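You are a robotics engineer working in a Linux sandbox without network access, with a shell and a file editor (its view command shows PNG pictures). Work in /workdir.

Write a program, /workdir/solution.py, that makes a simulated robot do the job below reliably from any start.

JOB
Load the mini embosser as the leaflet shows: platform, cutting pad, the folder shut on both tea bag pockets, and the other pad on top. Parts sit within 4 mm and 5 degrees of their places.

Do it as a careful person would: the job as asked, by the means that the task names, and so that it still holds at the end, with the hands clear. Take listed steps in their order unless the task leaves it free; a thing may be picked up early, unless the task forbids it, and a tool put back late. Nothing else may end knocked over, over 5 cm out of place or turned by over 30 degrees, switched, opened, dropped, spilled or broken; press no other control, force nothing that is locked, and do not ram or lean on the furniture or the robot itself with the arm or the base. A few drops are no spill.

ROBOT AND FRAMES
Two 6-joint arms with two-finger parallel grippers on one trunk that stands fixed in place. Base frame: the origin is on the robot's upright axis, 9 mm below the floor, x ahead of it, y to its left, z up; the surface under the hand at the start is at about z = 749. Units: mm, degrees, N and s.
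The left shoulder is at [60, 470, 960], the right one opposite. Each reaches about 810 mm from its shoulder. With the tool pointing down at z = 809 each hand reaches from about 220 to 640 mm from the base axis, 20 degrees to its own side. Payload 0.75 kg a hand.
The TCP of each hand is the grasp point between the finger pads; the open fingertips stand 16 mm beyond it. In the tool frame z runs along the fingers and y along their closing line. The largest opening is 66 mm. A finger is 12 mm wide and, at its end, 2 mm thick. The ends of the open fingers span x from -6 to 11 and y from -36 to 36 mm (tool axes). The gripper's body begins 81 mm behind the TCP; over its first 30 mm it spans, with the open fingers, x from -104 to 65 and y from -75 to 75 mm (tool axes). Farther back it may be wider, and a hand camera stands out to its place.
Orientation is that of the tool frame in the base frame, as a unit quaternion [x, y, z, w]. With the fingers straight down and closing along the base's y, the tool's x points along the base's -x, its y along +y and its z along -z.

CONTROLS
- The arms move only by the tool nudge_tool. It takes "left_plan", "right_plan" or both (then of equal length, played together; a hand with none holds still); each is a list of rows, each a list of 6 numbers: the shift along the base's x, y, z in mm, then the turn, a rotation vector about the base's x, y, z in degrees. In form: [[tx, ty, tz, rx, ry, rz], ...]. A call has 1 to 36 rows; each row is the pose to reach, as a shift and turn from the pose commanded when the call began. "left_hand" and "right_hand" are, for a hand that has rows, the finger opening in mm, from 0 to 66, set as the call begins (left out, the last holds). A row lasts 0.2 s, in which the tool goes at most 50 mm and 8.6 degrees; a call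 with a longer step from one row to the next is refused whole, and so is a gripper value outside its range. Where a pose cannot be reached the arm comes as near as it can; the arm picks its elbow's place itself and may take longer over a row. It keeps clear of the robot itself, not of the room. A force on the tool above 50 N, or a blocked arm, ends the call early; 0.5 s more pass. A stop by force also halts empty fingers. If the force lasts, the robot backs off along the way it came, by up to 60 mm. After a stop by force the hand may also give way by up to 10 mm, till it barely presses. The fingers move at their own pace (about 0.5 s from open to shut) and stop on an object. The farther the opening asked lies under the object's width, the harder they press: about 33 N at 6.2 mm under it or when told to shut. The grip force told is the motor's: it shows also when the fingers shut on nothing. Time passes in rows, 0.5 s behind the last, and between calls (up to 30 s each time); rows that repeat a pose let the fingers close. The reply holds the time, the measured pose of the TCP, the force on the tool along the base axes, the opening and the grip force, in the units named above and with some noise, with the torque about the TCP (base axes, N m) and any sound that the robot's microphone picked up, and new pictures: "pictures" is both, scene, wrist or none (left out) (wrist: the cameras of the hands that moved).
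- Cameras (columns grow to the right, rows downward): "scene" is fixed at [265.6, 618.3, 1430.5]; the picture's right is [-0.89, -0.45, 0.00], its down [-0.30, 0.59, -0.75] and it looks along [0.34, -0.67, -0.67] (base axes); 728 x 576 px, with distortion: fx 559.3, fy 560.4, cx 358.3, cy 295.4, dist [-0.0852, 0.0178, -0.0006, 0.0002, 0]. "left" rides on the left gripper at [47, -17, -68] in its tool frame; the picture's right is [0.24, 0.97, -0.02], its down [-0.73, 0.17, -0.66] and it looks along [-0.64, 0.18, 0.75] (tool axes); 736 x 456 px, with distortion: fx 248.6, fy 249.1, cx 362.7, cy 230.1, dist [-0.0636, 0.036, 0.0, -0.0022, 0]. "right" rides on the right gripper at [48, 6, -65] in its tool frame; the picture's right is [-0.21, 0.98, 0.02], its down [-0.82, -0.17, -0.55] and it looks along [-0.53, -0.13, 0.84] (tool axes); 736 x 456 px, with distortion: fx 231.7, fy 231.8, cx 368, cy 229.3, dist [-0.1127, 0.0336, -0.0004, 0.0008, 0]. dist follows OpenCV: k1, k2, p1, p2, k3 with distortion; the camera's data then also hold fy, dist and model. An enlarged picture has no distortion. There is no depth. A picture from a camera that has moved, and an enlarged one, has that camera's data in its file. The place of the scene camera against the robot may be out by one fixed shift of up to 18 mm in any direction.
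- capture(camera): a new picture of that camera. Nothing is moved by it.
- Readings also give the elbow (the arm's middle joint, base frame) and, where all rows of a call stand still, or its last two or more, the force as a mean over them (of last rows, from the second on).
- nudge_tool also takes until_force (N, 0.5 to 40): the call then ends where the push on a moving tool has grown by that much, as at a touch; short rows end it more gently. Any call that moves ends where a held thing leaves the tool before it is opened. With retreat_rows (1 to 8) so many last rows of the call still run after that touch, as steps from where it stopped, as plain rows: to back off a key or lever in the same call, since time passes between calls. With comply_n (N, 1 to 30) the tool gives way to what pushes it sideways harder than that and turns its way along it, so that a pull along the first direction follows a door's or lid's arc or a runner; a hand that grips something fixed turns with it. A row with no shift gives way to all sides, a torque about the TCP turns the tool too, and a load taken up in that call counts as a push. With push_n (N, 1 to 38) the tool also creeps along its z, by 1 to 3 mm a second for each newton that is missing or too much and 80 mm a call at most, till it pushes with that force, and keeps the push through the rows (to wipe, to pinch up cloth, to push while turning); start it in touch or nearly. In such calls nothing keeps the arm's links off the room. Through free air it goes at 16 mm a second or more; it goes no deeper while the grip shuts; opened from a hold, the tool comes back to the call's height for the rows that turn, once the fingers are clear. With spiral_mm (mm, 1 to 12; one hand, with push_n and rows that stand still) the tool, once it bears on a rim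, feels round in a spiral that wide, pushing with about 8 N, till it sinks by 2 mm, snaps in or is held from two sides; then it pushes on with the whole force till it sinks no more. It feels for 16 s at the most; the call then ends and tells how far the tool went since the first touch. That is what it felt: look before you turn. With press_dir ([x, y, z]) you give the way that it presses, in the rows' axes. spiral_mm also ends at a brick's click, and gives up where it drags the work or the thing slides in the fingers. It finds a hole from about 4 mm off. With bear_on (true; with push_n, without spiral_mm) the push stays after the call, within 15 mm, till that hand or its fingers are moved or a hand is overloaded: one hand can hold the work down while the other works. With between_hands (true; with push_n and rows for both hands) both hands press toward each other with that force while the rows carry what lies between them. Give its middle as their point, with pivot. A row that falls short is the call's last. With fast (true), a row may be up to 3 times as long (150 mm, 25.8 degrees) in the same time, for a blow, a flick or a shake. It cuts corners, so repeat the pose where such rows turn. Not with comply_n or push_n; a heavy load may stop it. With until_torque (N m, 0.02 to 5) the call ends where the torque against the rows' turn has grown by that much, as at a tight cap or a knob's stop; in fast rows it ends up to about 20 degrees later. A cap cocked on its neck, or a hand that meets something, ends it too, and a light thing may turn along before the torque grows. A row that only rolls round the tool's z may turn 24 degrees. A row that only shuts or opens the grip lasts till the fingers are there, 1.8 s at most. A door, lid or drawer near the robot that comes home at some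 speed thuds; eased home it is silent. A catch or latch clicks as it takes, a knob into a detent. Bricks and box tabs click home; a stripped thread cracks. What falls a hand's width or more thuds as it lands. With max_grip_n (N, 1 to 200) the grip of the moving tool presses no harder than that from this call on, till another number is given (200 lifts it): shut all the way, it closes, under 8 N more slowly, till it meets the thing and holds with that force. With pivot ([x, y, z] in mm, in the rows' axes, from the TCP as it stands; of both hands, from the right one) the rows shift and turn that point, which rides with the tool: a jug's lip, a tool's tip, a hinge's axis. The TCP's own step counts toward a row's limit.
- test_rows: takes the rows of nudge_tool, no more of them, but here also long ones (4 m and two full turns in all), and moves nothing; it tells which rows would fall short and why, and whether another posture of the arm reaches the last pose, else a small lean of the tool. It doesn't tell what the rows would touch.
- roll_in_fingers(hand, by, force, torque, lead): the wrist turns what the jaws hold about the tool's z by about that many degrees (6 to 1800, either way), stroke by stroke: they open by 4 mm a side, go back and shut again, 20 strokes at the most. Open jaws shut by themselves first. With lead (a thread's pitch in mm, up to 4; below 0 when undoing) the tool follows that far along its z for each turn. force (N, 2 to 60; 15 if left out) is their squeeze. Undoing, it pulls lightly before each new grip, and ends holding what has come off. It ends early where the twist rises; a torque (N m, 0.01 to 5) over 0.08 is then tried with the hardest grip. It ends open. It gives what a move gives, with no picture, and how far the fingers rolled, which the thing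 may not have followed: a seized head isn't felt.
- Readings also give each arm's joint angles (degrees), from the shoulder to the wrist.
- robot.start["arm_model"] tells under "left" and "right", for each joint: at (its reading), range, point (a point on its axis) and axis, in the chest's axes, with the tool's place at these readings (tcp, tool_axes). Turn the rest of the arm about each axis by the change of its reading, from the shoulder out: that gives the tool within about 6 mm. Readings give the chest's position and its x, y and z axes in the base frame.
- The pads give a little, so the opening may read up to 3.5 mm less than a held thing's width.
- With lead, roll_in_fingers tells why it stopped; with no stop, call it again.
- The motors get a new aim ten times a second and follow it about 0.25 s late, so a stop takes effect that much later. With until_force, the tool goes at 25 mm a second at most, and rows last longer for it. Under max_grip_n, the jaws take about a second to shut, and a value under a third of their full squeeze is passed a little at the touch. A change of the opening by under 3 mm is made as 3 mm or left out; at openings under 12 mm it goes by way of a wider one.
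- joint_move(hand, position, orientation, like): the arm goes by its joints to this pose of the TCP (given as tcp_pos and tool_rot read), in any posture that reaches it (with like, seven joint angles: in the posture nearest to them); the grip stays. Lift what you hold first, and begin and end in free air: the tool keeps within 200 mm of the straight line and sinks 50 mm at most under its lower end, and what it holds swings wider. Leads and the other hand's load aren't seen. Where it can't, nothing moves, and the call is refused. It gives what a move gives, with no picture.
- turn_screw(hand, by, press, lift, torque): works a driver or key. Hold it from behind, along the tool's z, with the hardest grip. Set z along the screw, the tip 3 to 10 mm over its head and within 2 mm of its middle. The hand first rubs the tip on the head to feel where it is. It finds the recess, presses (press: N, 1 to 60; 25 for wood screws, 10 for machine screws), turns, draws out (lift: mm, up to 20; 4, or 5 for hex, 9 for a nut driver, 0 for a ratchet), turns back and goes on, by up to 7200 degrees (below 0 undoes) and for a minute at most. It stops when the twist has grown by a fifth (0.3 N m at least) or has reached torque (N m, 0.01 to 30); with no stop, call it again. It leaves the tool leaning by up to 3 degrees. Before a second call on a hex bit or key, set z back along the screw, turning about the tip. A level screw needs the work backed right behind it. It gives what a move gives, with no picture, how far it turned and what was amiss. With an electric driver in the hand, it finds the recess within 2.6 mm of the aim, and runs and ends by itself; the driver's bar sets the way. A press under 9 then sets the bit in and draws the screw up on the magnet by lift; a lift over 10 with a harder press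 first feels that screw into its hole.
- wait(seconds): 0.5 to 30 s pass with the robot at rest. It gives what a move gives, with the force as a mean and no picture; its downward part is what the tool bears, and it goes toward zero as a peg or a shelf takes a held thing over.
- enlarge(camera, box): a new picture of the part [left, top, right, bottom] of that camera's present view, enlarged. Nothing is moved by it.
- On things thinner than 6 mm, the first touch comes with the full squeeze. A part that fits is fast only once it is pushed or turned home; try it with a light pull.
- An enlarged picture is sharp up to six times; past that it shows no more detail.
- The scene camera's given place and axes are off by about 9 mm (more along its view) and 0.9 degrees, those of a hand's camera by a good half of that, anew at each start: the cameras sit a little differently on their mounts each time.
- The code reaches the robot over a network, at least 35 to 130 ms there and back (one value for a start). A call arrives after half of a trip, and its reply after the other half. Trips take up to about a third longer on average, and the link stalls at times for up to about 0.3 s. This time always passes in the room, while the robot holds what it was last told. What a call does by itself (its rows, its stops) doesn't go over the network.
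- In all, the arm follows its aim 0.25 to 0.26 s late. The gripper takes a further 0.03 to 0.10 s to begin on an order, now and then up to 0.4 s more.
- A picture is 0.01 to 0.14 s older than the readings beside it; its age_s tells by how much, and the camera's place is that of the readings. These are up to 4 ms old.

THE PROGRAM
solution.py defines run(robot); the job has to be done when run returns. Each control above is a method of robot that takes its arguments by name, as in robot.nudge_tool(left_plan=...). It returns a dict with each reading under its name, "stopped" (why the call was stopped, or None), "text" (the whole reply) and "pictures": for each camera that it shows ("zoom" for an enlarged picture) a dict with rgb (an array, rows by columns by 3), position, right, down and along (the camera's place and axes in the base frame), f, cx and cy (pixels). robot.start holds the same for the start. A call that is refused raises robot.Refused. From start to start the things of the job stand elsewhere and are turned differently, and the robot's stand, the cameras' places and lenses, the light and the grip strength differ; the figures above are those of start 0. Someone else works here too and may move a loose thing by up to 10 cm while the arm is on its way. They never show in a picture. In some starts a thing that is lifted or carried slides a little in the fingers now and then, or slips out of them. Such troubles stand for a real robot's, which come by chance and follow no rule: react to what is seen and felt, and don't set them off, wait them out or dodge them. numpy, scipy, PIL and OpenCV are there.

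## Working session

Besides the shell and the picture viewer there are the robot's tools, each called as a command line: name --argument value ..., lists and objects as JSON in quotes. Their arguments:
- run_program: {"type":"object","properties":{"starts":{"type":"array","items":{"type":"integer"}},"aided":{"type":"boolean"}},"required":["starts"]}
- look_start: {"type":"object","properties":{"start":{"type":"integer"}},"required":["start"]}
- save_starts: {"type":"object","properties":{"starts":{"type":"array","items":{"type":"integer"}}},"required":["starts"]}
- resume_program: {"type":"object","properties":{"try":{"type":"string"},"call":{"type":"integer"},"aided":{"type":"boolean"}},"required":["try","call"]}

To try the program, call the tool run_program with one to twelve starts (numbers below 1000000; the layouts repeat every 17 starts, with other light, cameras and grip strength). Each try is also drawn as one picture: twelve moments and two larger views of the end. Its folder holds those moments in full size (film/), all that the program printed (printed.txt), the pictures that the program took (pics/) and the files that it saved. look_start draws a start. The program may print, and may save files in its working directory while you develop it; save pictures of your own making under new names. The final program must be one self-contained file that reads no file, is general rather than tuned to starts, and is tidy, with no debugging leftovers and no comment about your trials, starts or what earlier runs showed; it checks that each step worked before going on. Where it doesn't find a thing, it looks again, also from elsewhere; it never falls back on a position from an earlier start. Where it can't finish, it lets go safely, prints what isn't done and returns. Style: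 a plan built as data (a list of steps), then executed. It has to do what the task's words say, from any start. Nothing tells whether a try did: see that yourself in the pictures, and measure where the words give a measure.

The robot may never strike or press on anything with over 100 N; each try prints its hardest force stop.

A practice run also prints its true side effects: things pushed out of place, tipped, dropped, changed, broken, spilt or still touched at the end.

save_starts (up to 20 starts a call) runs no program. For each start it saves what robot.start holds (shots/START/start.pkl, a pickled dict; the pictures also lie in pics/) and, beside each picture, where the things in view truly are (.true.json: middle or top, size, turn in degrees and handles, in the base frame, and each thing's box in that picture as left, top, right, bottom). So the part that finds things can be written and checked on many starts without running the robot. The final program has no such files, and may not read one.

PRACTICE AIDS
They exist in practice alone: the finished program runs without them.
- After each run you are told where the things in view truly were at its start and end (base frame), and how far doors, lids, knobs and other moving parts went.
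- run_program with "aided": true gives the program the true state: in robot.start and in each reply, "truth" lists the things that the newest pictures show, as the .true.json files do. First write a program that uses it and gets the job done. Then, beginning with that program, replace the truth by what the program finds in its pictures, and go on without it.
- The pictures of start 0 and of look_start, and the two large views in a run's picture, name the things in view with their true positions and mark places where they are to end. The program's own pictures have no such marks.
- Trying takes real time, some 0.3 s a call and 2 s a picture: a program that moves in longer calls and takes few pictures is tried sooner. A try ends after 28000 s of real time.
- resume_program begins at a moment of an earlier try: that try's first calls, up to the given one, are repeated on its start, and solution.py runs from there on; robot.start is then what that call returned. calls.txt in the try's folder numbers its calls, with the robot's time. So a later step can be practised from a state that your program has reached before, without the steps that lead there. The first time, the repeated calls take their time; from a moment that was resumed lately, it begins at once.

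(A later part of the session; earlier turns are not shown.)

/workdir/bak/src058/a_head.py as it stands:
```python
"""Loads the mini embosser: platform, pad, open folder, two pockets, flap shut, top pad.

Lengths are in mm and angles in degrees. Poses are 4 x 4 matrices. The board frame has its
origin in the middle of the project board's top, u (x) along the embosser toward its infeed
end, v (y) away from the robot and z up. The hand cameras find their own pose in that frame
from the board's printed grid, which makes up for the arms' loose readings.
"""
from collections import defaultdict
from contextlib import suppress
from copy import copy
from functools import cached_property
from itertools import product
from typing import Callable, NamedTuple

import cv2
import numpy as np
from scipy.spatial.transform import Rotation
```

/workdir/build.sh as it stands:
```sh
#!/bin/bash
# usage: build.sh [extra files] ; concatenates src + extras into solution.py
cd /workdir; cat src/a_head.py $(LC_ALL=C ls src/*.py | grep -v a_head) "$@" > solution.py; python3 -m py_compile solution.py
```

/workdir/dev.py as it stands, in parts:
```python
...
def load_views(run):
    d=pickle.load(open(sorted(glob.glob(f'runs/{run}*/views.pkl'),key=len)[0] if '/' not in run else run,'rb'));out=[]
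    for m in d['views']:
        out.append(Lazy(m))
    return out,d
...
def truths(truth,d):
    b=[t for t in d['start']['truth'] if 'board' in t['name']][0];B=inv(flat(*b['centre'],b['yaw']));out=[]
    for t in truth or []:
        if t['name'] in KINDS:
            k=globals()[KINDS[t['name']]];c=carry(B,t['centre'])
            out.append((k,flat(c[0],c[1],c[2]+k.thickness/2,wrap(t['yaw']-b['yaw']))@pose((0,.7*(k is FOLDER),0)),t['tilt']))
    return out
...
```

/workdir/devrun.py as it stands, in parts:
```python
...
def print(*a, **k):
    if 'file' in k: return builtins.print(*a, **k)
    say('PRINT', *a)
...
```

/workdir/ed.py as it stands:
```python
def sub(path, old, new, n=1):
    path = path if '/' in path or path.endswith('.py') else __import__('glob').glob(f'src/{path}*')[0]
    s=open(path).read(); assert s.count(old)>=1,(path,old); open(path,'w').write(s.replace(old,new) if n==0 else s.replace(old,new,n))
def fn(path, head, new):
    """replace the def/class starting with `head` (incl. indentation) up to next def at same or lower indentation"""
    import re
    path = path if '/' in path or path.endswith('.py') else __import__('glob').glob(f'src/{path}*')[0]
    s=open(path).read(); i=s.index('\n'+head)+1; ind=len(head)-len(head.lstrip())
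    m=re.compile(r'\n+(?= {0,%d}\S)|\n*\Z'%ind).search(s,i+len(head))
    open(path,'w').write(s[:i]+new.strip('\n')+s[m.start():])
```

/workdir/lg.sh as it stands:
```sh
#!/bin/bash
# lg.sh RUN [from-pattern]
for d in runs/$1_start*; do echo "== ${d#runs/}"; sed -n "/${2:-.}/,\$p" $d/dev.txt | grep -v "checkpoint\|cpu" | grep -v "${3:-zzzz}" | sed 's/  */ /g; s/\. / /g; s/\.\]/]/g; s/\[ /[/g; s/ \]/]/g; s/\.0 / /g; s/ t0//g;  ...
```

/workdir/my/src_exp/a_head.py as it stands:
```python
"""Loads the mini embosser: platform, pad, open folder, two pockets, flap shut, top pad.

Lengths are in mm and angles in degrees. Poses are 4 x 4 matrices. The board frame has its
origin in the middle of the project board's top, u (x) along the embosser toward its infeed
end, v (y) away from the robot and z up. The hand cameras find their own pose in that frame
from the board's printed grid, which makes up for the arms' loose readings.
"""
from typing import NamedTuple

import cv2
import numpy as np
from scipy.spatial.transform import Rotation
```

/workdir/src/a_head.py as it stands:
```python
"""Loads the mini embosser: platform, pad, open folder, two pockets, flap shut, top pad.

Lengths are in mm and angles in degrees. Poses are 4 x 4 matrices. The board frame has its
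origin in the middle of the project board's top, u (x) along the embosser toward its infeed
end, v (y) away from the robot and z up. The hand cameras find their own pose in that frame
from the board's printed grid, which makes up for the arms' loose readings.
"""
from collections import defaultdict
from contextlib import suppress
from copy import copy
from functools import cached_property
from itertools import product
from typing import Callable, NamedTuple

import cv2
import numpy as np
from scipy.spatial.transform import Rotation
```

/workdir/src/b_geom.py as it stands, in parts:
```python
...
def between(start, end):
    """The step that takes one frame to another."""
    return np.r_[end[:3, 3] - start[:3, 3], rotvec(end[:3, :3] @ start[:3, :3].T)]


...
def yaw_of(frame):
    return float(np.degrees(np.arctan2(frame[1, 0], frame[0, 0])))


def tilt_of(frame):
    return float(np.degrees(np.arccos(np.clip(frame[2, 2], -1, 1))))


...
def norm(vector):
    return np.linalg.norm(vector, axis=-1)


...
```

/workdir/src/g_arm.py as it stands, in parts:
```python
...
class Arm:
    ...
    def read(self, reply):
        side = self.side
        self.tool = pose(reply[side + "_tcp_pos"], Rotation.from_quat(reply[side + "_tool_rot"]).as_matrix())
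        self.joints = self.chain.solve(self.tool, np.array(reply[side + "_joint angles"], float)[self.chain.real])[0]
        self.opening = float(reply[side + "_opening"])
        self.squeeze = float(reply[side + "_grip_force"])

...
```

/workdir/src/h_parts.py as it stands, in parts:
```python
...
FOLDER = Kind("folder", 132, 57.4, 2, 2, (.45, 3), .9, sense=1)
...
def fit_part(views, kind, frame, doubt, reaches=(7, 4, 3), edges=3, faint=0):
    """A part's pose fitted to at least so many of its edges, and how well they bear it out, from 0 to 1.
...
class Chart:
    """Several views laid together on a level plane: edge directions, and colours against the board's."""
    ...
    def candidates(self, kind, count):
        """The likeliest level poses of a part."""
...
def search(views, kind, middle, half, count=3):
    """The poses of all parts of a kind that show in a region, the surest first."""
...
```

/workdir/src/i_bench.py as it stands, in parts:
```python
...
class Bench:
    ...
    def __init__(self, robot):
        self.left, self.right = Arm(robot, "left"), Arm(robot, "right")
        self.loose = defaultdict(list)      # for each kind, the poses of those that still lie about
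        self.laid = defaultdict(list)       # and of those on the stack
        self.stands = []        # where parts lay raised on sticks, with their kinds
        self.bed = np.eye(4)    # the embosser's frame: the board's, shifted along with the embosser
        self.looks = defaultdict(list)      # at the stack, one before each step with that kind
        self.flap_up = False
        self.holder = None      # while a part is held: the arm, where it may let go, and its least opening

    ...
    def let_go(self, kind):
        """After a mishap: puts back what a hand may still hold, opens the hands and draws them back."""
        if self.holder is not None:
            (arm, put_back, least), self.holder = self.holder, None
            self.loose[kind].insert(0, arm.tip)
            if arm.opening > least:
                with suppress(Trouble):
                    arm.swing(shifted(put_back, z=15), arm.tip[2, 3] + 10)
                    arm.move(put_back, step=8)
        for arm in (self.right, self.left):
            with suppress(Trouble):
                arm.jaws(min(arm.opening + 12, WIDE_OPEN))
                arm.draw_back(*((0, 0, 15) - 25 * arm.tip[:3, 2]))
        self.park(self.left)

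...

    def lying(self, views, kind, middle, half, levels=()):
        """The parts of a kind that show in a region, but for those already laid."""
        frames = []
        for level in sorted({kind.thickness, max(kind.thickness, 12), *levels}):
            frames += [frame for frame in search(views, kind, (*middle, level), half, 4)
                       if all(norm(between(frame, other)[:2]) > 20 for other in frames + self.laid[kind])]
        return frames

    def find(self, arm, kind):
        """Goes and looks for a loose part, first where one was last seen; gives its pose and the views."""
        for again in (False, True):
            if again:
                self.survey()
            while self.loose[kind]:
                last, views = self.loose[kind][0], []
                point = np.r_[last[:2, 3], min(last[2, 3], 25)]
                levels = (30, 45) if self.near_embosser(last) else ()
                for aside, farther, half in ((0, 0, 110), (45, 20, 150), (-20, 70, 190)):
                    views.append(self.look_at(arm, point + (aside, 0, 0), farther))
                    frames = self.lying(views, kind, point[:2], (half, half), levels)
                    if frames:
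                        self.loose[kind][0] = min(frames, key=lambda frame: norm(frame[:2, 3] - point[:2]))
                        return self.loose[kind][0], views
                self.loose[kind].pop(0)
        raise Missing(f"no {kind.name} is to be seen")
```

View /workdir/my/a.png

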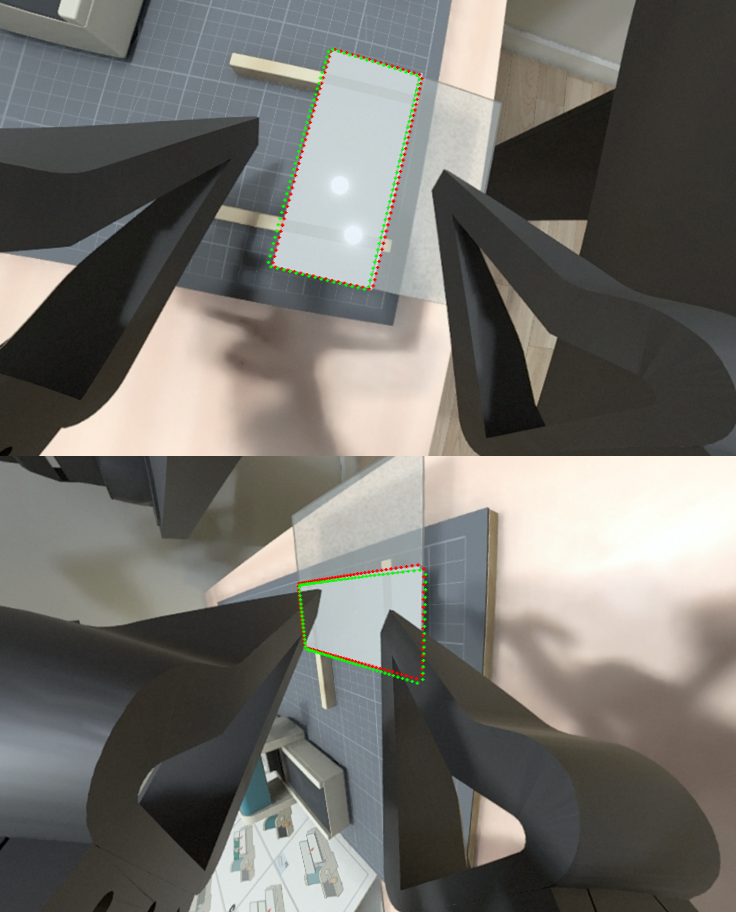

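```bash
cd /workdir && cat > t_53.py <<'E'
exec(open('dev.py').read())
V,d=load_views('058_start53')
L=[v for v in V if v.side=='left' and v.call>119]
print([v.call for v in L])
for i in range(0,len(L)-1,2):
  vs=[L[i](),L[i+1]()]
  F=[f for k,f,t in truths(vs[0].truth,d) if k is FOLDER][0]
  for lev in (2,12):
    fr=search(vs[:-1],FOLDER,(-239,-111,lev),(110,110),4)
    print(lev,[(f[:3,3],yaw_of(f),tilt_of(f)) for f in fr])
    if not fr: continue
    frame=fr[0]
    by_all,ag=fit_part(vs,FOLDER,frame,(1.5,1.5,2.5,0,0,1.5,1),(12,7,4,3))
    print('   all',by_all[:3,3],yaw_of(by_all),ag)
    for g in (by_all,frame):
        now,sc=fit_part(vs[-1:],FOLDER,g,(3,3,.7,0,0,3,1),edges=2);print('   ',now[:3,3],yaw_of(now),sc)
  if i>2: break
E
python3 t_53.py; cat src/d2_edges.py
```

```text
[122, 124, 134, 135, 137, 147, 149, 159, 161, 171, 173, 183, 185, 195, 197, 207, 208, 210]
2 [(array([-240.25, -112.45,   11.81]), 176.759084086464, 4.138547633915101)]
   all [-240.27 -112.38   11.85] 176.73800249027747 0.6946501102620647
    [-241.79 -111.58   11.69] 176.1177422318956 0.28703703703703703
    [-241.77 -111.57   11.67] 176.12291096088862 0.28703703703703703
12 [(array([-238.72, -113.25,   14.27]), 177.52828146752418, 0.00020515631781471477)]
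   all [-236.32 -111.57   10.88] 177.40251311654683 0.5110677083333333
    [-235.81 -111.18   10.15] 177.52660831066072 1.0
    [-238.2  -111.95   13.78] 176.24723430506765 0.7654320987654322
2 []
12 []
2 []
12 []

# ---------------------------------------------------------------- edges of known shapes

def stroke(start, end, outward, spacing=4.0, trim=2.0):
    """Probes along a straight edge: each is a point, a point 1 mm on, and a point 1 mm outside."""
    start, end = np.asarray(start, float), np.asarray(end, float)
    length, way = norm(end - start), unit(end - start)
    points = start + np.linspace(trim, length - trim, max(2, int(length / spacing)))[:, None] * way
    return np.stack([points, points + way, points + np.asarray(outward, float)], 1)


def edge_profiles(view, probes, reach):
    """Colour slopes across the probes, outward; also their pixels, normals and which are in sight."""
    at, on, out = np.moveaxis(view.pixels(probes), 1, 0)
    way = unit(on - at)
    normal = way[:, ::-1] * (-1, 1)
    normal *= np.where(((out - at) * normal).sum(1) < 0, -1, 1)[:, None]
    line = at[:, None] + np.arange(-reach - 1, reach + 1.01, .5)[:, None] * normal[:, None]
    seen = view.shows(line).all(1)
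    colour = np.mean([view.sample(view.plain, line + slide * way[:, None]) for slide in (-3, -1.5, 0, 1.5, 3)], 0)
    return colour[:, 4:] - colour[:, :-4], at, normal, seen


def find_edges(view, probes, reach, sense=0, floor=.03):
    """The edge within `reach` pixels of each probe: its pixel, its normal, whether found, whether in sight.

    A sense of 1 asks for a brighter inside, -1 for a darker one, 0 for any change of colour.
    """
    slopes, at, normal, seen = edge_profiles(view, probes, reach)
    power = -sense * slopes.mean(2) if sense else norm(slopes) / np.sqrt(3)
    steps = np.linspace(-reach, reach, power.shape[1])
    crest = np.zeros_like(power, bool)
    crest[:, 1:-1] = (power[:, 1:-1] >= power[:, 2:]) & (power[:, 1:-1] > power[:, :-2]) & (power[:, 1:-1] > floor)
    best = (crest * np.sqrt(np.abs(power)) * np.exp(-(steps / reach) ** 2)).argmax(1).clip(1, len(steps) - 2)
    before, peak, after = (power[np.arange(len(best)), best + i] for i in (-1, 0, 1))
    offset = steps[best] + .25 * np.clip((after - before) / np.maximum(2 * peak - before - after, 1e-6), -1, 1)
    return at + offset[:, None] * normal, normal, seen & crest.any(1), seen


def fit_edges(views, shape, start, doubt, reaches=(6, 4, 3), sense=0, floor=.03):
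    """Fits the numbers of shape(numbers, view) -> probes to the edges in the views.

    Gives the numbers, their standard errors and, for each probe, how often it was met and was in sight.
    """
    start, doubt = np.asarray(start, float), np.asarray(doubt, float)
    numbers, nudges = start.copy(), np.eye(len(start)) * .01
    for reach in reaches:
        slopes, misses, found, seen = [], [], [], []
        for view in views:
            probes = shape(numbers, view)
            pixels, normal, hit, visible = find_edges(view, probes, reach, sense, floor)
            here = view.pixels(probes[:, 0])
            slopes.append(np.array([((view.pixels(shape(numbers + nudge, view)[:, 0]) - here) * normal).sum(1) / .01
                                    for nudge in nudges]).T * hit[:, None])
            misses.append(((pixels - here) * normal).sum(1))
            found.append(hit)
            seen.append(visible)
        slope, miss, hit = np.vstack(slopes), np.concatenate(misses), np.concatenate(found)
        step = np.zeros(len(start))
        for width in np.geomspace(reach, .8, 8):
            weight = hit / (1 + ((miss - slope @ step) / width) ** 2) ** 2
            information = slope.T @ (slope * weight[:, None]) + np.diag(doubt ** -2.0)
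            step = np.linalg.solve(information, slope.T @ (weight * miss) - (numbers - start) / doubt ** 2)
        numbers = numbers + step
    met = (hit & (np.abs(miss - slope @ step) < 1.3)).reshape(len(views), -1)
    return numbers, np.sqrt(np.diag(np.linalg.inv(information))), met.sum(0), np.sum(seen, 0)
```

```bash
cd /workdir && cat ed.py && grep -n "search(" src/*.py dev*.py t_*.py | cut -c1-140 | head -20; cat src/g_arm.py
```

```text
def sub(path, old, new, n=1):
    path = path if '/' in path or path.endswith('.py') else __import__('glob').glob(f'src/{path}*')[0]
    s=open(path).read(); assert s.count(old)>=1,(path,old); open(path,'w').write(s.replace(old,new) if n==0 else s.replace(old,new,n))
def fn(path, head, new):
    """replace the def/class starting with `head` (incl. indentation) up to next def at same or lower indentation"""
    import re
    path = path if '/' in path or path.endswith('.py') else __import__('glob').glob(f'src/{path}*')[0]
    s=open(path).read(); i=s.index('\n'+head)+1; ind=len(head)-len(head.lstrip())
    m=re.compile(r'\n+(?= {0,%d}\S)|\n*\Z'%ind).search(s,i+len(head))
    open(path,'w').write(s[:i]+new.strip('\n')+s[m.start():])
src/h_parts.py:185:def search(views, kind, middle, half, count=3):
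src/i_bench.py:171:            frames += [frame for frame in search(views, kind, (*middle, level), half, 4)
t_53.py:9:    fr=search(vs[:-1],FOLDER,(-239,-111,lev),(110,110),4)
t_folder.py:7:        F=search(vs,k,(-200,-50,13),(160,140),4)
t_hand.py:7:        m=re.search(r'took (\w+)',l)
t_land.py:8:        m=re.search(r'checkpoint step(\d)',l)
t_land.py:10:        m=re.search(r'CHECK folder \[(.*?)\] (\S+)',l)
t_land.py:12:        if 'took pocket' in l: fresh=True;tilt=float(re.search(r' t(\d+)',l)[1])
t_land.py:14:        m=re.search(r'droop 0 \[(.*?)\] (\S+) t\d+ TRUE\[(.*?)\] (\S+) t(\d+)',l)
t_land.py:16:        m=re.search(r'CHECK pocket \[(.*?)\] (\S+)',l)
t_search.py:9:            t=time.time();F=search(vs,k,mid,half,4)

# ---------------------------------------------------------------- moving an arm

class Trouble(Exception):
    """A step did not go as planned."""


class Missing(Trouble):
    """A part is nowhere on the board."""


def first_of(ways):
    for way in ways:
        return way
    raise Trouble("it is out of the arm's reach")


def cut_short(reply):
    """Why a move ended early, if it did."""
    return reply["stopped"] or ("out of reach" if "out of reach" in reply["text"] else None)


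def tip_pose(place, yaw=0.0, lean=0.0, roll=0.0):
    """Fingers down and closing along v, camera toward -u; lean takes the wrist toward +u, roll toward -v."""
    return pose(place, rot((0, 0, yaw)) @ rot((roll, 0, 0)) @ np.diag([-1.0, 1, -1]) @ rot((0, lean, 0)))


def line_of(start, end, step, turn):
    """Poses from one to the other, the first left out."""
    way = between(start, end)
    count = int(max(1, np.ceil(norm(way[:3]) / step), np.ceil(norm(way[3:]) / turn)))
    return [moved(start, way * (i + 1) / count) for i in range(count)]


class Arm:
    """One arm, steered by the true pose of its fingertips in the board frame."""

    def __init__(self, robot, side):
        self.robot, self.side = robot, side
        self.chain = Chain(robot.start, side)
        self.read(robot.start)
        view = View(robot.start["pictures"][side])
        self.focal = view.focal[0]
        self.sight = unit(view.rays(np.mgrid[:view.rows:2, :view.cols:2][::-1].reshape(2, -1).T + .5)).astype(np.float32)
        self.sight = self.sight.reshape((view.rows + 1) // 2, -1, 3)
        self.model = Calibration(self.chain, flat(*WORKSPACE, -90), inv(self.tool @ pose(TIP)) @ view.told)
        self.command = self.joints + self.chain.sag(self.joints)
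        self.heading = np.zeros(6)
        self.berth = 3.0        # that the hand gives the robot's stand
        # For each joint: its steady lag, its dead band and its passing jitter, with their covariance.
        self.servo = np.c_[np.zeros(6), DEAD_BAND, np.zeros(6)]
        self.servo_doubt = np.array([np.diag([.4, .03 + .12 * band, jitter]) ** 2
                                     for band, jitter in zip(DEAD_BAND, JOINT_JITTER)])

    def read(self, reply):
        side = self.side
        self.tool = pose(reply[side + "_tcp_pos"], Rotation.from_quat(reply[side + "_tool_rot"]).as_matrix())
        self.joints = self.chain.solve(self.tool, np.array(reply[side + "_joint angles"], float)[self.chain.real])[0]
        self.opening = float(reply[side + "_opening"])
        self.squeeze = float(reply[side + "_grip_force"])

    @property
    def tip(self):
        return self.model.tip(self.joints)

    def posture(self, goal):
        """The joints for a pose, with elbow up and wrist unflipped; None if it is out of easy reach."""
        tool = inv(self.model.base) @ goal
        shoulder = self.chain.points[1]
        hand = norm(self.chain.tool[:3, 3] - self.chain.points[4]) + TIP[2]
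        reach = tool[:3, 3] - tool[:3, 2] * hand - shoulder
        if norm(reach) > 602:
            return None
        swing = np.degrees(np.arctan2(reach[1], reach[0]))
        seed = np.array([swing * self.chain.axes[0, 2], 35, 80, 0, 66, 0])
        first = self.model.tip(seed)
        first_axes = rot(np.degrees(np.cross(first[:3, 2], goal[:3, 2]))) @ first[:3, :3]
        spin = self.chain.links(seed)[2][5] @ self.chain.forward(seed)[:3, 2]
        seed[5] = spin * yaw_of(first_axes.T @ goal[:3, :3])
        joints, miss = seed, 0.0
        for via in line_of(self.model.tip(seed), goal, 100, 20):
            joints, miss = self.model.joints_for(via, joints)
        joints[5] = wrap(joints[5])
        return joints if miss < .1 and self.easy(joints, 1.5) else None

    def room(self, margin):
        """The joints' least and greatest angles, with neither elbow nor wrist stretched straight."""
        low, high = (self.chain.limits + (margin, -margin)).T
        low[[2, 4]] = 20 + 5 * margin, 6 + 5 * margin
        return low, high

    def easy(self, joints, margin):
        return bool(inside(joints, self.room(margin)))

    def route(self, joints, goals, step=25.0, turn=6.0, margin=0.0):
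        """The joints along straight lines through the poses, or None if the arm cannot follow them."""
        path, here = [], self.model.tip(joints)
        for goal in goals:
            for via in line_of(here, goal, step, turn):
                last, (joints, miss) = joints, self.model.joints_for(via, joints)
                if miss > 1 or not self.easy(joints, margin) or np.abs(joints - last).max() > 40:
                    return None
                path.append(joints)
            here = goal
        return path

    def can_pass(self, first, *others):
        joints = self.posture(first)
        return joints is not None and self.route(joints, others, margin=1.2) is not None

    def move(self, *goals, step=25.0, turn=6.0, grip=None, look=False):
        """Goes through the poses along straight lines; gives a picture from the end if asked to look."""
        path = self.route(self.joints, goals, step, turn)
        if path is None:
            raise Trouble(f"the {self.side} arm cannot reach {np.round(goals[-1][:3, 3])}")
        return self.follow(path, grip, look)

    def press(self, goal):
        """A slow move in touch with something, which tells nothing about the joints' own lag."""
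        servo = self.servo.copy()
        self.move(goal, step=2.5, turn=2)
        self.servo = servo

    def draw_back(self, *way):
        """Shifts the hand out of a tight spot; where it cannot go straight, it turns a little."""
        goal, path = shifted(self.tip, *way), [self.joints]
        for via in line_of(self.tip, goal, 15, 6):
            path.append(np.clip(self.model.joints_to(via[:3, 3], path[-1]), *self.room(.3)))
        self.follow(self.route(self.joints, [goal], 15) or path[1:], None, False)

    def swing(self, goal, floor=0.0, grip=None, look=False):
        """Goes to a pose by the joints, so that the wrist unwinds; the tips keep above `floor` on the way."""
        end = self.posture(goal)
        if end is None:
            raise Trouble(f"the {self.side} arm cannot reach {np.round(goal[:3, 3])}")
        start, origin = self.joints, self.tip[:3, 3]
        count = int(max(2, np.abs(end - start).max() / 6, norm(goal[:3, 3] - origin) / 25)) + 1
        path = []
        for share in np.linspace(0, 1, count + 1)[1:]:
            joints = start + (end - start) * share
            place = origin + (goal[:3, 3] - origin) * share
            place[2] = max(place[2], min(floor, goal[2, 3] + 40 * count * (1 - share)))
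            straight = self.model.joints_to(place, joints)
            path.append(straight if self.easy(straight, 0) else joints)
        return self.follow(path, grip, look)

    def follow(self, path, grip, look):
        """Plays joint angles, leading each joint by its dead band."""
        if np.abs(path[-1] - ([self.joints] + path)[-2]).max() > 1:
            before = ([self.joints] + path)[-2]
            path = path[:-1] + [before + (path[-1] - before) * share for share in (.55, .85, 1)]
        commands, heading, last = [], self.heading, self.joints
        for count, joints in enumerate(path):
            turned = np.where(np.abs(joints - last) > .04, np.sign(joints - last), heading)
            lead = self.servo[:, 0] + self.servo[:, 1] * turned + self.servo[:, 2] * .75 * .9 ** count
            if np.abs(turned - heading)[1] > .5:
                commands.append(last + self.chain.sag(last) + lead - .15 * self.servo[:, 1] * turned)
            commands.append(joints + self.chain.sag(joints) + lead)
            heading, last = turned, np.where(np.abs(joints - last) > .04, joints, last)
        start = self.joints
        reply = self.send(commands, grip, look)
        self.learn(heading, start, len(path))
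        return self.picture(reply) if look else None

    def send(self, commands, grip, look):
        side, reply, options = self.side, None, {}
        poses, here = [], self.chain.forward(self.command)
        for command in commands:
            poses += line_of(here, self.chain.forward(command), 45, 7)
            here = poses[-1]
        poses.append(here)
        if grip is not None:
            options[side + "_hand"] = float(np.clip(grip, 0, WIDE_OPEN))
        origin = self.chain.forward(self.command)
        while poses:
            rows = []
            while poses and len(rows) < 36 and (not rows or norm(np.array(rows[-1][3:])) < 100):
                here = poses.pop(0)
                rows.append(between(origin, here).tolist())
            if look and not poses:
                options["pictures"] = "wrist"
            reply = self.call(rows, **options)
            origin = here
            if cut_short(reply):
                raise Trouble(f"the {side} arm did not get there: {cut_short(reply)}")
        self.command = commands[-1]
        return reply

    def learn(self, heading, start, rows):
        """Updates each joint's lag and dead band from where it came to rest."""
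        lag = self.command - self.joints - self.chain.sag(self.joints)
        travel = self.joints - start
        fade = .75 * .9 ** (rows - 1)
        for j in range(6):
            decay = np.diag([1, 1, fade])
            state = decay @ self.servo[j]
            drift = min(.03 + .012 * np.abs(travel).max(), .3)
            doubt = decay @ self.servo_doubt[j] @ decay + np.diag(
                [drift ** 2, (.25 * drift * DEAD_BAND[j]) ** 2, JOINT_JITTER[j] ** 2 * (1 - fade ** 2)])
            slack = (lag[j] - state[0] - state[2]) / state[1]
            self.heading[j] = heading[j] if abs(travel[j]) > .05 or rows > 3 else np.clip(slack, -1, 1)
            if abs(self.heading[j]) == 1:
                row = np.array([1, self.heading[j], 1])
                gain = doubt @ row / (row @ doubt @ row + .04 ** 2)
                state = state + gain * (lag[j] - row @ state)
                doubt = doubt - np.outer(gain, row @ doubt)
            state[1] = np.clip(state[1], .5 * DEAD_BAND[j], 1.6 * DEAD_BAND[j])
            self.servo[j], self.servo_doubt[j] = state, doubt

    def settle(self, goal, within=(1.0, .6, .7), tries=7, spare=0.0):
        """Corrects the pose till it is within these distances (along, across the jaws, up) of the goal.

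        It may stay higher by `spare`, so that it does not bear on what it touches.
        """
        across = unit(goal[:3, 1] * (1, 1, 0))
        axes = np.array([np.cross(across, (0, 0, 1)), across, (0, 0, 1)])
        for attempt in range(tries + 1):
            aim = shifted(goal, z=np.clip(self.tip[2, 3] - goal[2, 3], 0, spare))
            miss = between(self.tip, aim)
            off = max((np.abs(axes @ miss[:3]) / within).max(), abs(miss[5]) / within[1], norm(miss[3:]) / (2 * within[1]))
            if off < 1 + .08 * attempt or attempt == tries:
                return
            self.move(aim, step=8)

    def jaws(self, opening):
        """Sets the fingers and waits for them."""
        self.call([[0.0] * 6] * 2, **{self.side + "_hand": float(opening)})

    def call(self, rows, **options):
        """One call of nudge_tool. If it is cut short, the robot takes the pose that it has got to as its command."""
        try:
            reply = self.robot.nudge_tool(**{self.side + "_plan": rows}, **options)
        except self.robot.Refused as refusal:
            raise Trouble(f"a move of the {self.side} arm was refused: {refusal}") from refusal
        self.read(reply)
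        if cut_short(reply):
            self.berth += 3 * (not reply["stopped"])
            self.command = self.joints + self.chain.sag(self.joints) + self.servo[:, 0]
            self.servo_doubt[:, 0, 0] += 1
            self.heading = np.zeros(6)
        return reply

    def look(self):
        return self.picture(self.robot.capture(camera=self.side))

    def picture(self, reply):
        """The hand camera's view with its pose in the board frame; each one also betters the calibration."""
        view = View(reply["pictures"][self.side])
        view.opening = self.opening
        view.clear = ~cv2.resize(self.finger_mask().astype(np.uint8), (view.cols, view.rows),
                                 interpolation=cv2.INTER_NEAREST).astype(bool)
        found = find_camera(view, self.model.camera(self.joints)[0], self.model.doubt(self.joints))
        if found is not None:
            self.model.add(self.joints, *found)
        view.located, view.joints = found is not None, self.joints
        view.frame, view.tip = self.model.camera(self.joints)[0], self.tip
        return view

    def finger_mask(self):
        to_camera = inv(self.model.mount)
        margin = .012 if self.model.finger_sightings else .05
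        mask = np.zeros(self.sight.shape[:2], bool)
        for side in (-1, 1):
            within = []
            for start, end, outward in FINGER_OUTLINE:
                start, end, out = carry(to_camera, (np.array([start, end, np.add(start, outward)])
                                                    + (0, self.opening / 2, 0)) * (1, side, 1))
                normal = unit(np.cross(start, end))
                within.append(self.sight @ (normal * np.sign(normal @ out)).astype(np.float32) < margin)
            mask |= within[0] & within[1] & (within[2] | within[3])
        return mask
```

```bash
cd /workdir && python3 t_land.py 058 | tail -25; grep -h "PRINT\|!!" runs/058_start4*/dev.txt runs/058_start5[012]/dev.txt | cut -c1-170; cat lq.sh
```

```text
3 7 [ 0.44  1.15  0.41  0.56 -2.56  3.6  30.86  2.57] [0.99 1.75 2.07 0.76 0.95 0.77 1.55 6.3 ]
4 7 [ 0.19  0.02  0.01  0.67 -2.79  3.49 29.71  4.29] [0.73 1.1  0.85 0.62 0.39 0.62 1.83 6.86]
[[ 1.    0.05 -0.3   0.09 -0.42 -0.02  0.08  0.27]
 [ 0.05  1.    0.6  -0.26  0.23  0.01  0.32 -0.08]
 [-0.3   0.6   1.   -0.38  0.22  0.09  0.01 -0.35]]
[]
[188] !! None ['heard: thud']
[179] !! None ['heard: thud']
[34] !! stopped in row 1 (right hand): the held thing left the tool; the commanded pose is now the measured one []
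[34] PRINT the platform on the embosser's bed: the right arm did not get there: stopped in row 1 (right hand): the held thing left the tool; the commanded pose is now the
[204] !! None ['heard: thud']
[50] PRINT the platform on the embosser's bed: the platform lies where it cannot be taken
[246] !! None ['heard: thud']
[171] !! None ['heard: thud']
[191] !! stopped in row 7 (right hand): the held thing left the tool; the commanded pose is now the measured one []
[191] PRINT the other pad on top: the right arm did not get there: stopped in row 7 (right hand): the held thing left the tool; the commanded pose is now the measured one
[183] !! None ['heard: thud']
[145] !! None ['heard: thud']
#!/bin/bash
# very compact log
./lg.sh $1 "${2:-.}" "pinch \|hand \[\|took\|scooped\|measured \[\|heard: thud\|CHECK [a-z]* None" | sed 's/CHECK //; s/ T\[[^]]* 7[6-9]\] t/ f/; s/stopped in row [0-9]* //; s/; the commanded.*//; s/ [45][0-9]\.[0-9]\]/]/; s/ [345][0-9]\]/]/g; s/PRINT [^:]*: /P /' | cut -c1-90 | tr '\n' '|' | sed 's/==/\n==/g'; echo
```

```bash
cd /workdir && python3 - <<'E'
from ed import *
fn('h_parts','def search(','''
def search(views, kind, middle, half, levels):
    """The poses of all parts of a kind that show in a region at about these heights, the surest first."""
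    guesses = (guess for level in levels for guess in Chart(views, (*middle, level), half).candidates(kind, 4))
    frames = []
    for frame, _ in sorted(filter(None, (confirm(views, kind, guess) for guess in guesses)), key=lambda pair: -pair[1]):
        if all(norm(frame[:2, 3] - other[:2, 3]) > .6 * kind.width for other in frames):
            frames.append(frame)
    return frames
''')
fn('i_bench','    def lying(','''
    def lying(self, views, kind, middle, half, levels=()):
        """The parts of a kind that show in a region, but for those already laid."""
        frames = search(views, kind, middle, half, sorted({kind.thickness, max(kind.thickness, 12), *levels}))
        return [frame for frame in frames if all(norm(between(frame, other)[:2]) > 20 for other in self.laid[kind])]
''')
sub('i_bench','''                    frames = self.lying(views, kind, point[:2], (half, half), levels)
                    if frames:
''','''                    frames = self.lying(views, kind, point[:2], (half, half), levels)
                    if frames and len(views) > self.mishaps[kind] % 3:
''')
sub('i_bench','''        self.flap_up = False
''','''        self.mishaps = defaultdict(int)     # with each kind; they call for more views
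        self.flap_up = False
''')
sub('i_bench','''opens the hands and draws them back."""
''','''opens the hands and draws them back."""
        self.mishaps[kind] += 1
''')
E
grep -n "PRINT\|CHECK\|took" runs/058_start48/dev.txt | head -12 | cut -c1-170; cat t_lie.py; cat t_search.py
```

```text
1:[31] took platform [242.8 111.5  13.7] 175.8 t0 TRUE[243. 112.   7.] 176.0 t0  open 57.4 32.1 held [-3.93  0.   -6.5 ]
4:[34] PRINT the platform on the embosser's bed: the right arm did not get there: stopped in row 1 (right hand): the held thing left the tool; the commanded pose is now t
5:[42] CHECK platform None TRUE[256.  94.  13.] 73.0 t6   
6:[52] took platform [255.4  94.2  20. ] 72.5 t5 TRUE[254.  95.  13.] 73.0 t6  open 57.4 32.5 held [-4.28  0.   -6.74]
9:[74] took platform [255.9  79.6  13.5] 0.5 t0 TRUE[255.  80.   7.] 1.0 t0  open 57.4 33.1 held [ 2.87  0.   -4.09]
13:[87] CHECK platform [14.  74.6 43.7] -0.1 t0 TRUE[13. 74. 37.] 0.0 t0   
15:[100] took cutting pad [221.7   2.5  11.2] -0.5 t0 TRUE[221.   1.  11.] 0.0 t0  open 57.7 2.3 held [ 0.47  0.   -5.94]
19:[110] CHECK cutting pad [13.  74.5 46.7] 0.0 t0 TRUE[13. 75. 45.] 0.0 t0   
29:[150] CHECK folder [16.  76.8 48.7] 0.0 t0 TRUE[16. 75. 48.] 0.0 t0  TRUE[ 16. 105.  78.]  t 89.7 
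31:[160] took pocket [ -92.3 -108.7    9.9] -6.6 t18 TRUE[ -94. -109.   16.] -7.0 t19  open 42.0 0.4 held [-1.92  0.   -2.18]
35:[170] CHECK pocket [-14.7  75.9  49.6] -2.9 t0 TRUE[-15.  75.  49.] -3.0 t0  TRUE[ 16. 105.  78.]  t 89.7 
37:[182] took pocket [  40.5 -109.7   10.5] -2.9 t0 TRUE[  41. -110.   14.] -3.0 t1  open 42.0 0.2 held [-3.07  0.   -2.14]
from dev import *
import re,os
def cases():
    out=pickle.load(open('my/lie.pkl','rb')) if os.path.exists('my/lie.pkl') else {}
    for p in sorted(glob.glob('runs/04[3-9]*/dev.txt')+glob.glob('runs/0[5-9]*/dev.txt')):
        run=p.split('/')[1]
        if run in out: continue
        out[run]=[];V,d=load_views(p.replace('dev.txt','views.pkl'))
        if not d['start'].get('truth') or d['start']['t']>0: continue
        for line in open(p):
            m=re.match(r'\[(\d+)\] took pocket \[(.*?)\] (\S+) t(\d+)',line)
            if m:
                ls=[l for l in V if l.call<=int(m[1])][-3:];c=np.array(m[2].split(),float);Ts=[]
                for l in ls:
                    T=[t for t in truths(l.m['truth'],d) if t[0] is POCKET]
                    Ts.append(min(T,key=lambda t:norm(t[1][:3,3]-c))[1:] if T else None)
                if all(t is not None for t in Ts): out[run].append(dict(views=[l.m for l in ls],T=Ts,old=(c,float(m[3]),float(m[4]))))
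    pickle.dump(out,open('my/lie.pkl','wb'));return out
C=cases()
from dev import *
for run in sys.argv[1:]:
    V,d=load_views(run);print(run)
    for side,kinds,mid,half in (('left',(FOLDER,),(-200,-50,13),(160,140)),('right',(PLATFORM,PAD,POCKET),(110,0,12),(270,200))):
        vs=[l() for l in V if l.side==side][1:7]
        if not vs: continue
        T=[t for v in vs[::-1] for t in truths(v.truth,d)]
        for k in kinds:
            t=time.time();F=search(vs,k,mid,half,4)
            for f in F:
                P=min([p for kk,p,_ in T if kk is k],key=lambda p:norm(p[:3,3]-f[:3,3]))
                print('  ',k.name,f[:3,3],between(P,f),round(fit_part(vs,k,f,np.zeros(7),(3,))[1],2),round(time.time()-t,1))
```

```bash
cd /workdir && f=$(grep -l "cannot be taken" runs/058*/dev.txt); echo $f; head -12 $f | cut -c1-170; ./build.sh devlog.py devrun.py; cat devrun.py | head -60
```

```text
runs/058_start49/dev.txt
[29] slid
[37] slid
[48] slid
[50] PRINT the platform on the embosser's bed: the platform lies where it cannot be taken
[58] CHECK platform None TRUE[265. 129.   7.] -80.0 t0   
[73] took platform [264.7 130.8  13.3] -79.7 t0 TRUE[265. 130.   7.] -80.0 t0  open 57.4 32.4 held [-8.72  0.   -4.48]
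[74]  hand [1. 0. 0.] droop 0 [264.2 130.5  30.3] -79.7 t4 TRUE[265. 128.  24.] -80.0 t0 
[81]  hand [1. 0. 0.] droop 0 [254.5  79.9  20.8] -0.1 t0 TRUE[256.  79.  12.] 0.0 t4 
[95] took platform [255.4  80.6  13.3] 0.2 t0 TRUE[255.  81.   7.] 0.0 t0  open 57.0 32.7 held [ 2.32  0.   -3.56]
[96]  hand [0.5 0.  0. ] droop 0 [254.6  82.2  37.2] 0.3 t0 TRUE[255.  82.  31.] 0.0 t1 
[97]  hand [0. 0. 0.] droop 0 [180.9  73.1  53.9] 0.1 t0 TRUE[181.  73.  48.] 0.0 t0 
[103]  hand [0. 0. 0.] droop 0 [15.  74.5 51.8] 0.3 t0 TRUE[15. 74. 46.] 0.0 t0 

# ---- development: log the steps against the truth (never part of the final program)
import builtins
def print(*a, **k):
    if 'file' in k: return builtins.print(*a, **k)
    say('PRINT', *a)
DEV['T'] = {}
def true_now(name, near=None):
    st = DEV['start'].get('truth')
    if not st: return ''
    b = [t for t in st if 'board' in t['name']][0]; B = inv(flat(*b['centre'], b['yaw']))
    for c, n, r in DEV['replies'][::-1]:
        ts = [t for t in r.get('truth') or [] if name in t['name']]
        if ts:
            t = ts[0] if near is None else min(ts, key=lambda t: norm(carry(B, t['centre']) - near[:3, 3]))
            return f"TRUE{carry(B, t['centre']).round()} {wrap(t['yaw'] - b['yaw']) if 'yaw' in t else ''} t{t.get('tilt', '')} {t.get('now', '')}"
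def tname(kind): return {'folder': 'embossing folder'}.get(kind.name, kind.name)
def fs(f): return None if f is None else f"{f[:3, 3].round(1)} {yaw_of(f):.1f} t{tilt_of(f):.0f}"
def wrapf(name, after):
    f = globals()[name]
    def g(*a, **k):
        r = f(*a, **k); after(r, *a); return r
    g.__name__ = name; globals()[name] = g
wrapf('take', lambda r, bench, kind, lying, *a: say('took', kind.name, fs(lying), true_now(tname(kind), lying), 'open', bench.right.opening, bench.right.squeeze, 'held', r[0][:3, 3]))
wrapf('in_hand', lambda r, arm, view, kind, held, seen: say(' hand', (r[:3, 3] - held[:3, 3]).round(1), 'droop 0', fs(view.tip @ inv(r)), true_now(tname(kind), view.tip)))
wrapf('scoop', lambda r, bench, folder, *a: say('scooped', fs(folder), '->', fs(bench.left.tip @ inv(r)), true_now('embossing folder')))
wrapf('check_pinch', lambda r, arm: say(' pinch', arm.side, arm.opening, fs(arm.tip @ inv(pose(HINGE) @ FLAP_PINCH) @ pose((0, 56.3, -1))) if arm.side == 'right' else '', true_now('flap')))
wrapf('measure_pinch', lambda r, bench: say('measured', between(FLAP_PINCH, r).round(1), fs(bench.right.tip @ inv(r) @ pose((0, 28.5, -1))), true_now('flap')))
wrapf('slide', lambda r, *a: say('slid'))
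for _n in ('see_part', 'see_layer', 'see_open_folder', 'see_shut_folder', 'see_stack'):
    wrapf(_n, lambda r, bench, step, b, a: say('CHECK', step.kind.name, fs(r), true_now(tname(step.kind), step.place), true_now('flap') if bench.flap_up else '', true_now('embossing folder') if step is PLAN[-1] else ''))
PLAN = [s._replace(**{k: globals()[getattr(s, k).__name__] for k in ('act', 'check', 'mend')}) for s in PLAN]
def save_bench(name, bench):
    checkpoint(name, bench.left, bench.right)
    pickle.dump({k: v for k, v in dict(loose={a.name: b for a, b in bench.loose.items()}, laid={a.name: b for a, b in bench.laid.items()}, stands=[(a.name, b) for a, b in bench.stands], flap_up=bench.flap_up).items()}, open(name + '.bench', 'wb'))
wrapf('carry_out', lambda r, bench, step: save_bench(f'step{sum(map(len, bench.laid.values()))}', bench))
def load_bench(robot, name):
    bench = Bench.__new__(Bench); K = {k.name: k for k in (PLATFORM, PAD, FOLDER, FLAP, POCKET)}
    bench.left, bench.right = restore(robot, name + '.ckpt'); d = pickle.load(open(name + '.bench', 'rb'))
    bench.loose, bench.laid = (defaultdict(list, {K[a]: b for a, b in d[w].items()}) for w in ('loose', 'laid'))
    bench.stands = [(K[a], b) for a, b in d['stands']]; bench.flap_up = d['flap_up']; bench.holder = None; bench.bed = np.eye(4); bench.looks = defaultdict(list)
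    return bench
RESUME = None
def resumed(robot):
    bench = load_bench(robot, RESUME)
    for step in PLAN[int(RESUME[-1]):STOP]: carry_out(bench, step)
STOP = 8
_run = run
def run(robot):
    DEV['start'] = robot.start
    del PLAN[STOP:]
    dev_run(resumed if RESUME else _run, robot)
```

```bash
cd /workdir && sed -i 's/bench.looks = defaultdict(list)$/bench.looks = defaultdict(list); bench.mishaps = defaultdict(int)/' devrun.py && ./build.sh devlog.py devrun.py && python3 -c "import solution" && echo ok
```

```text
ok
```

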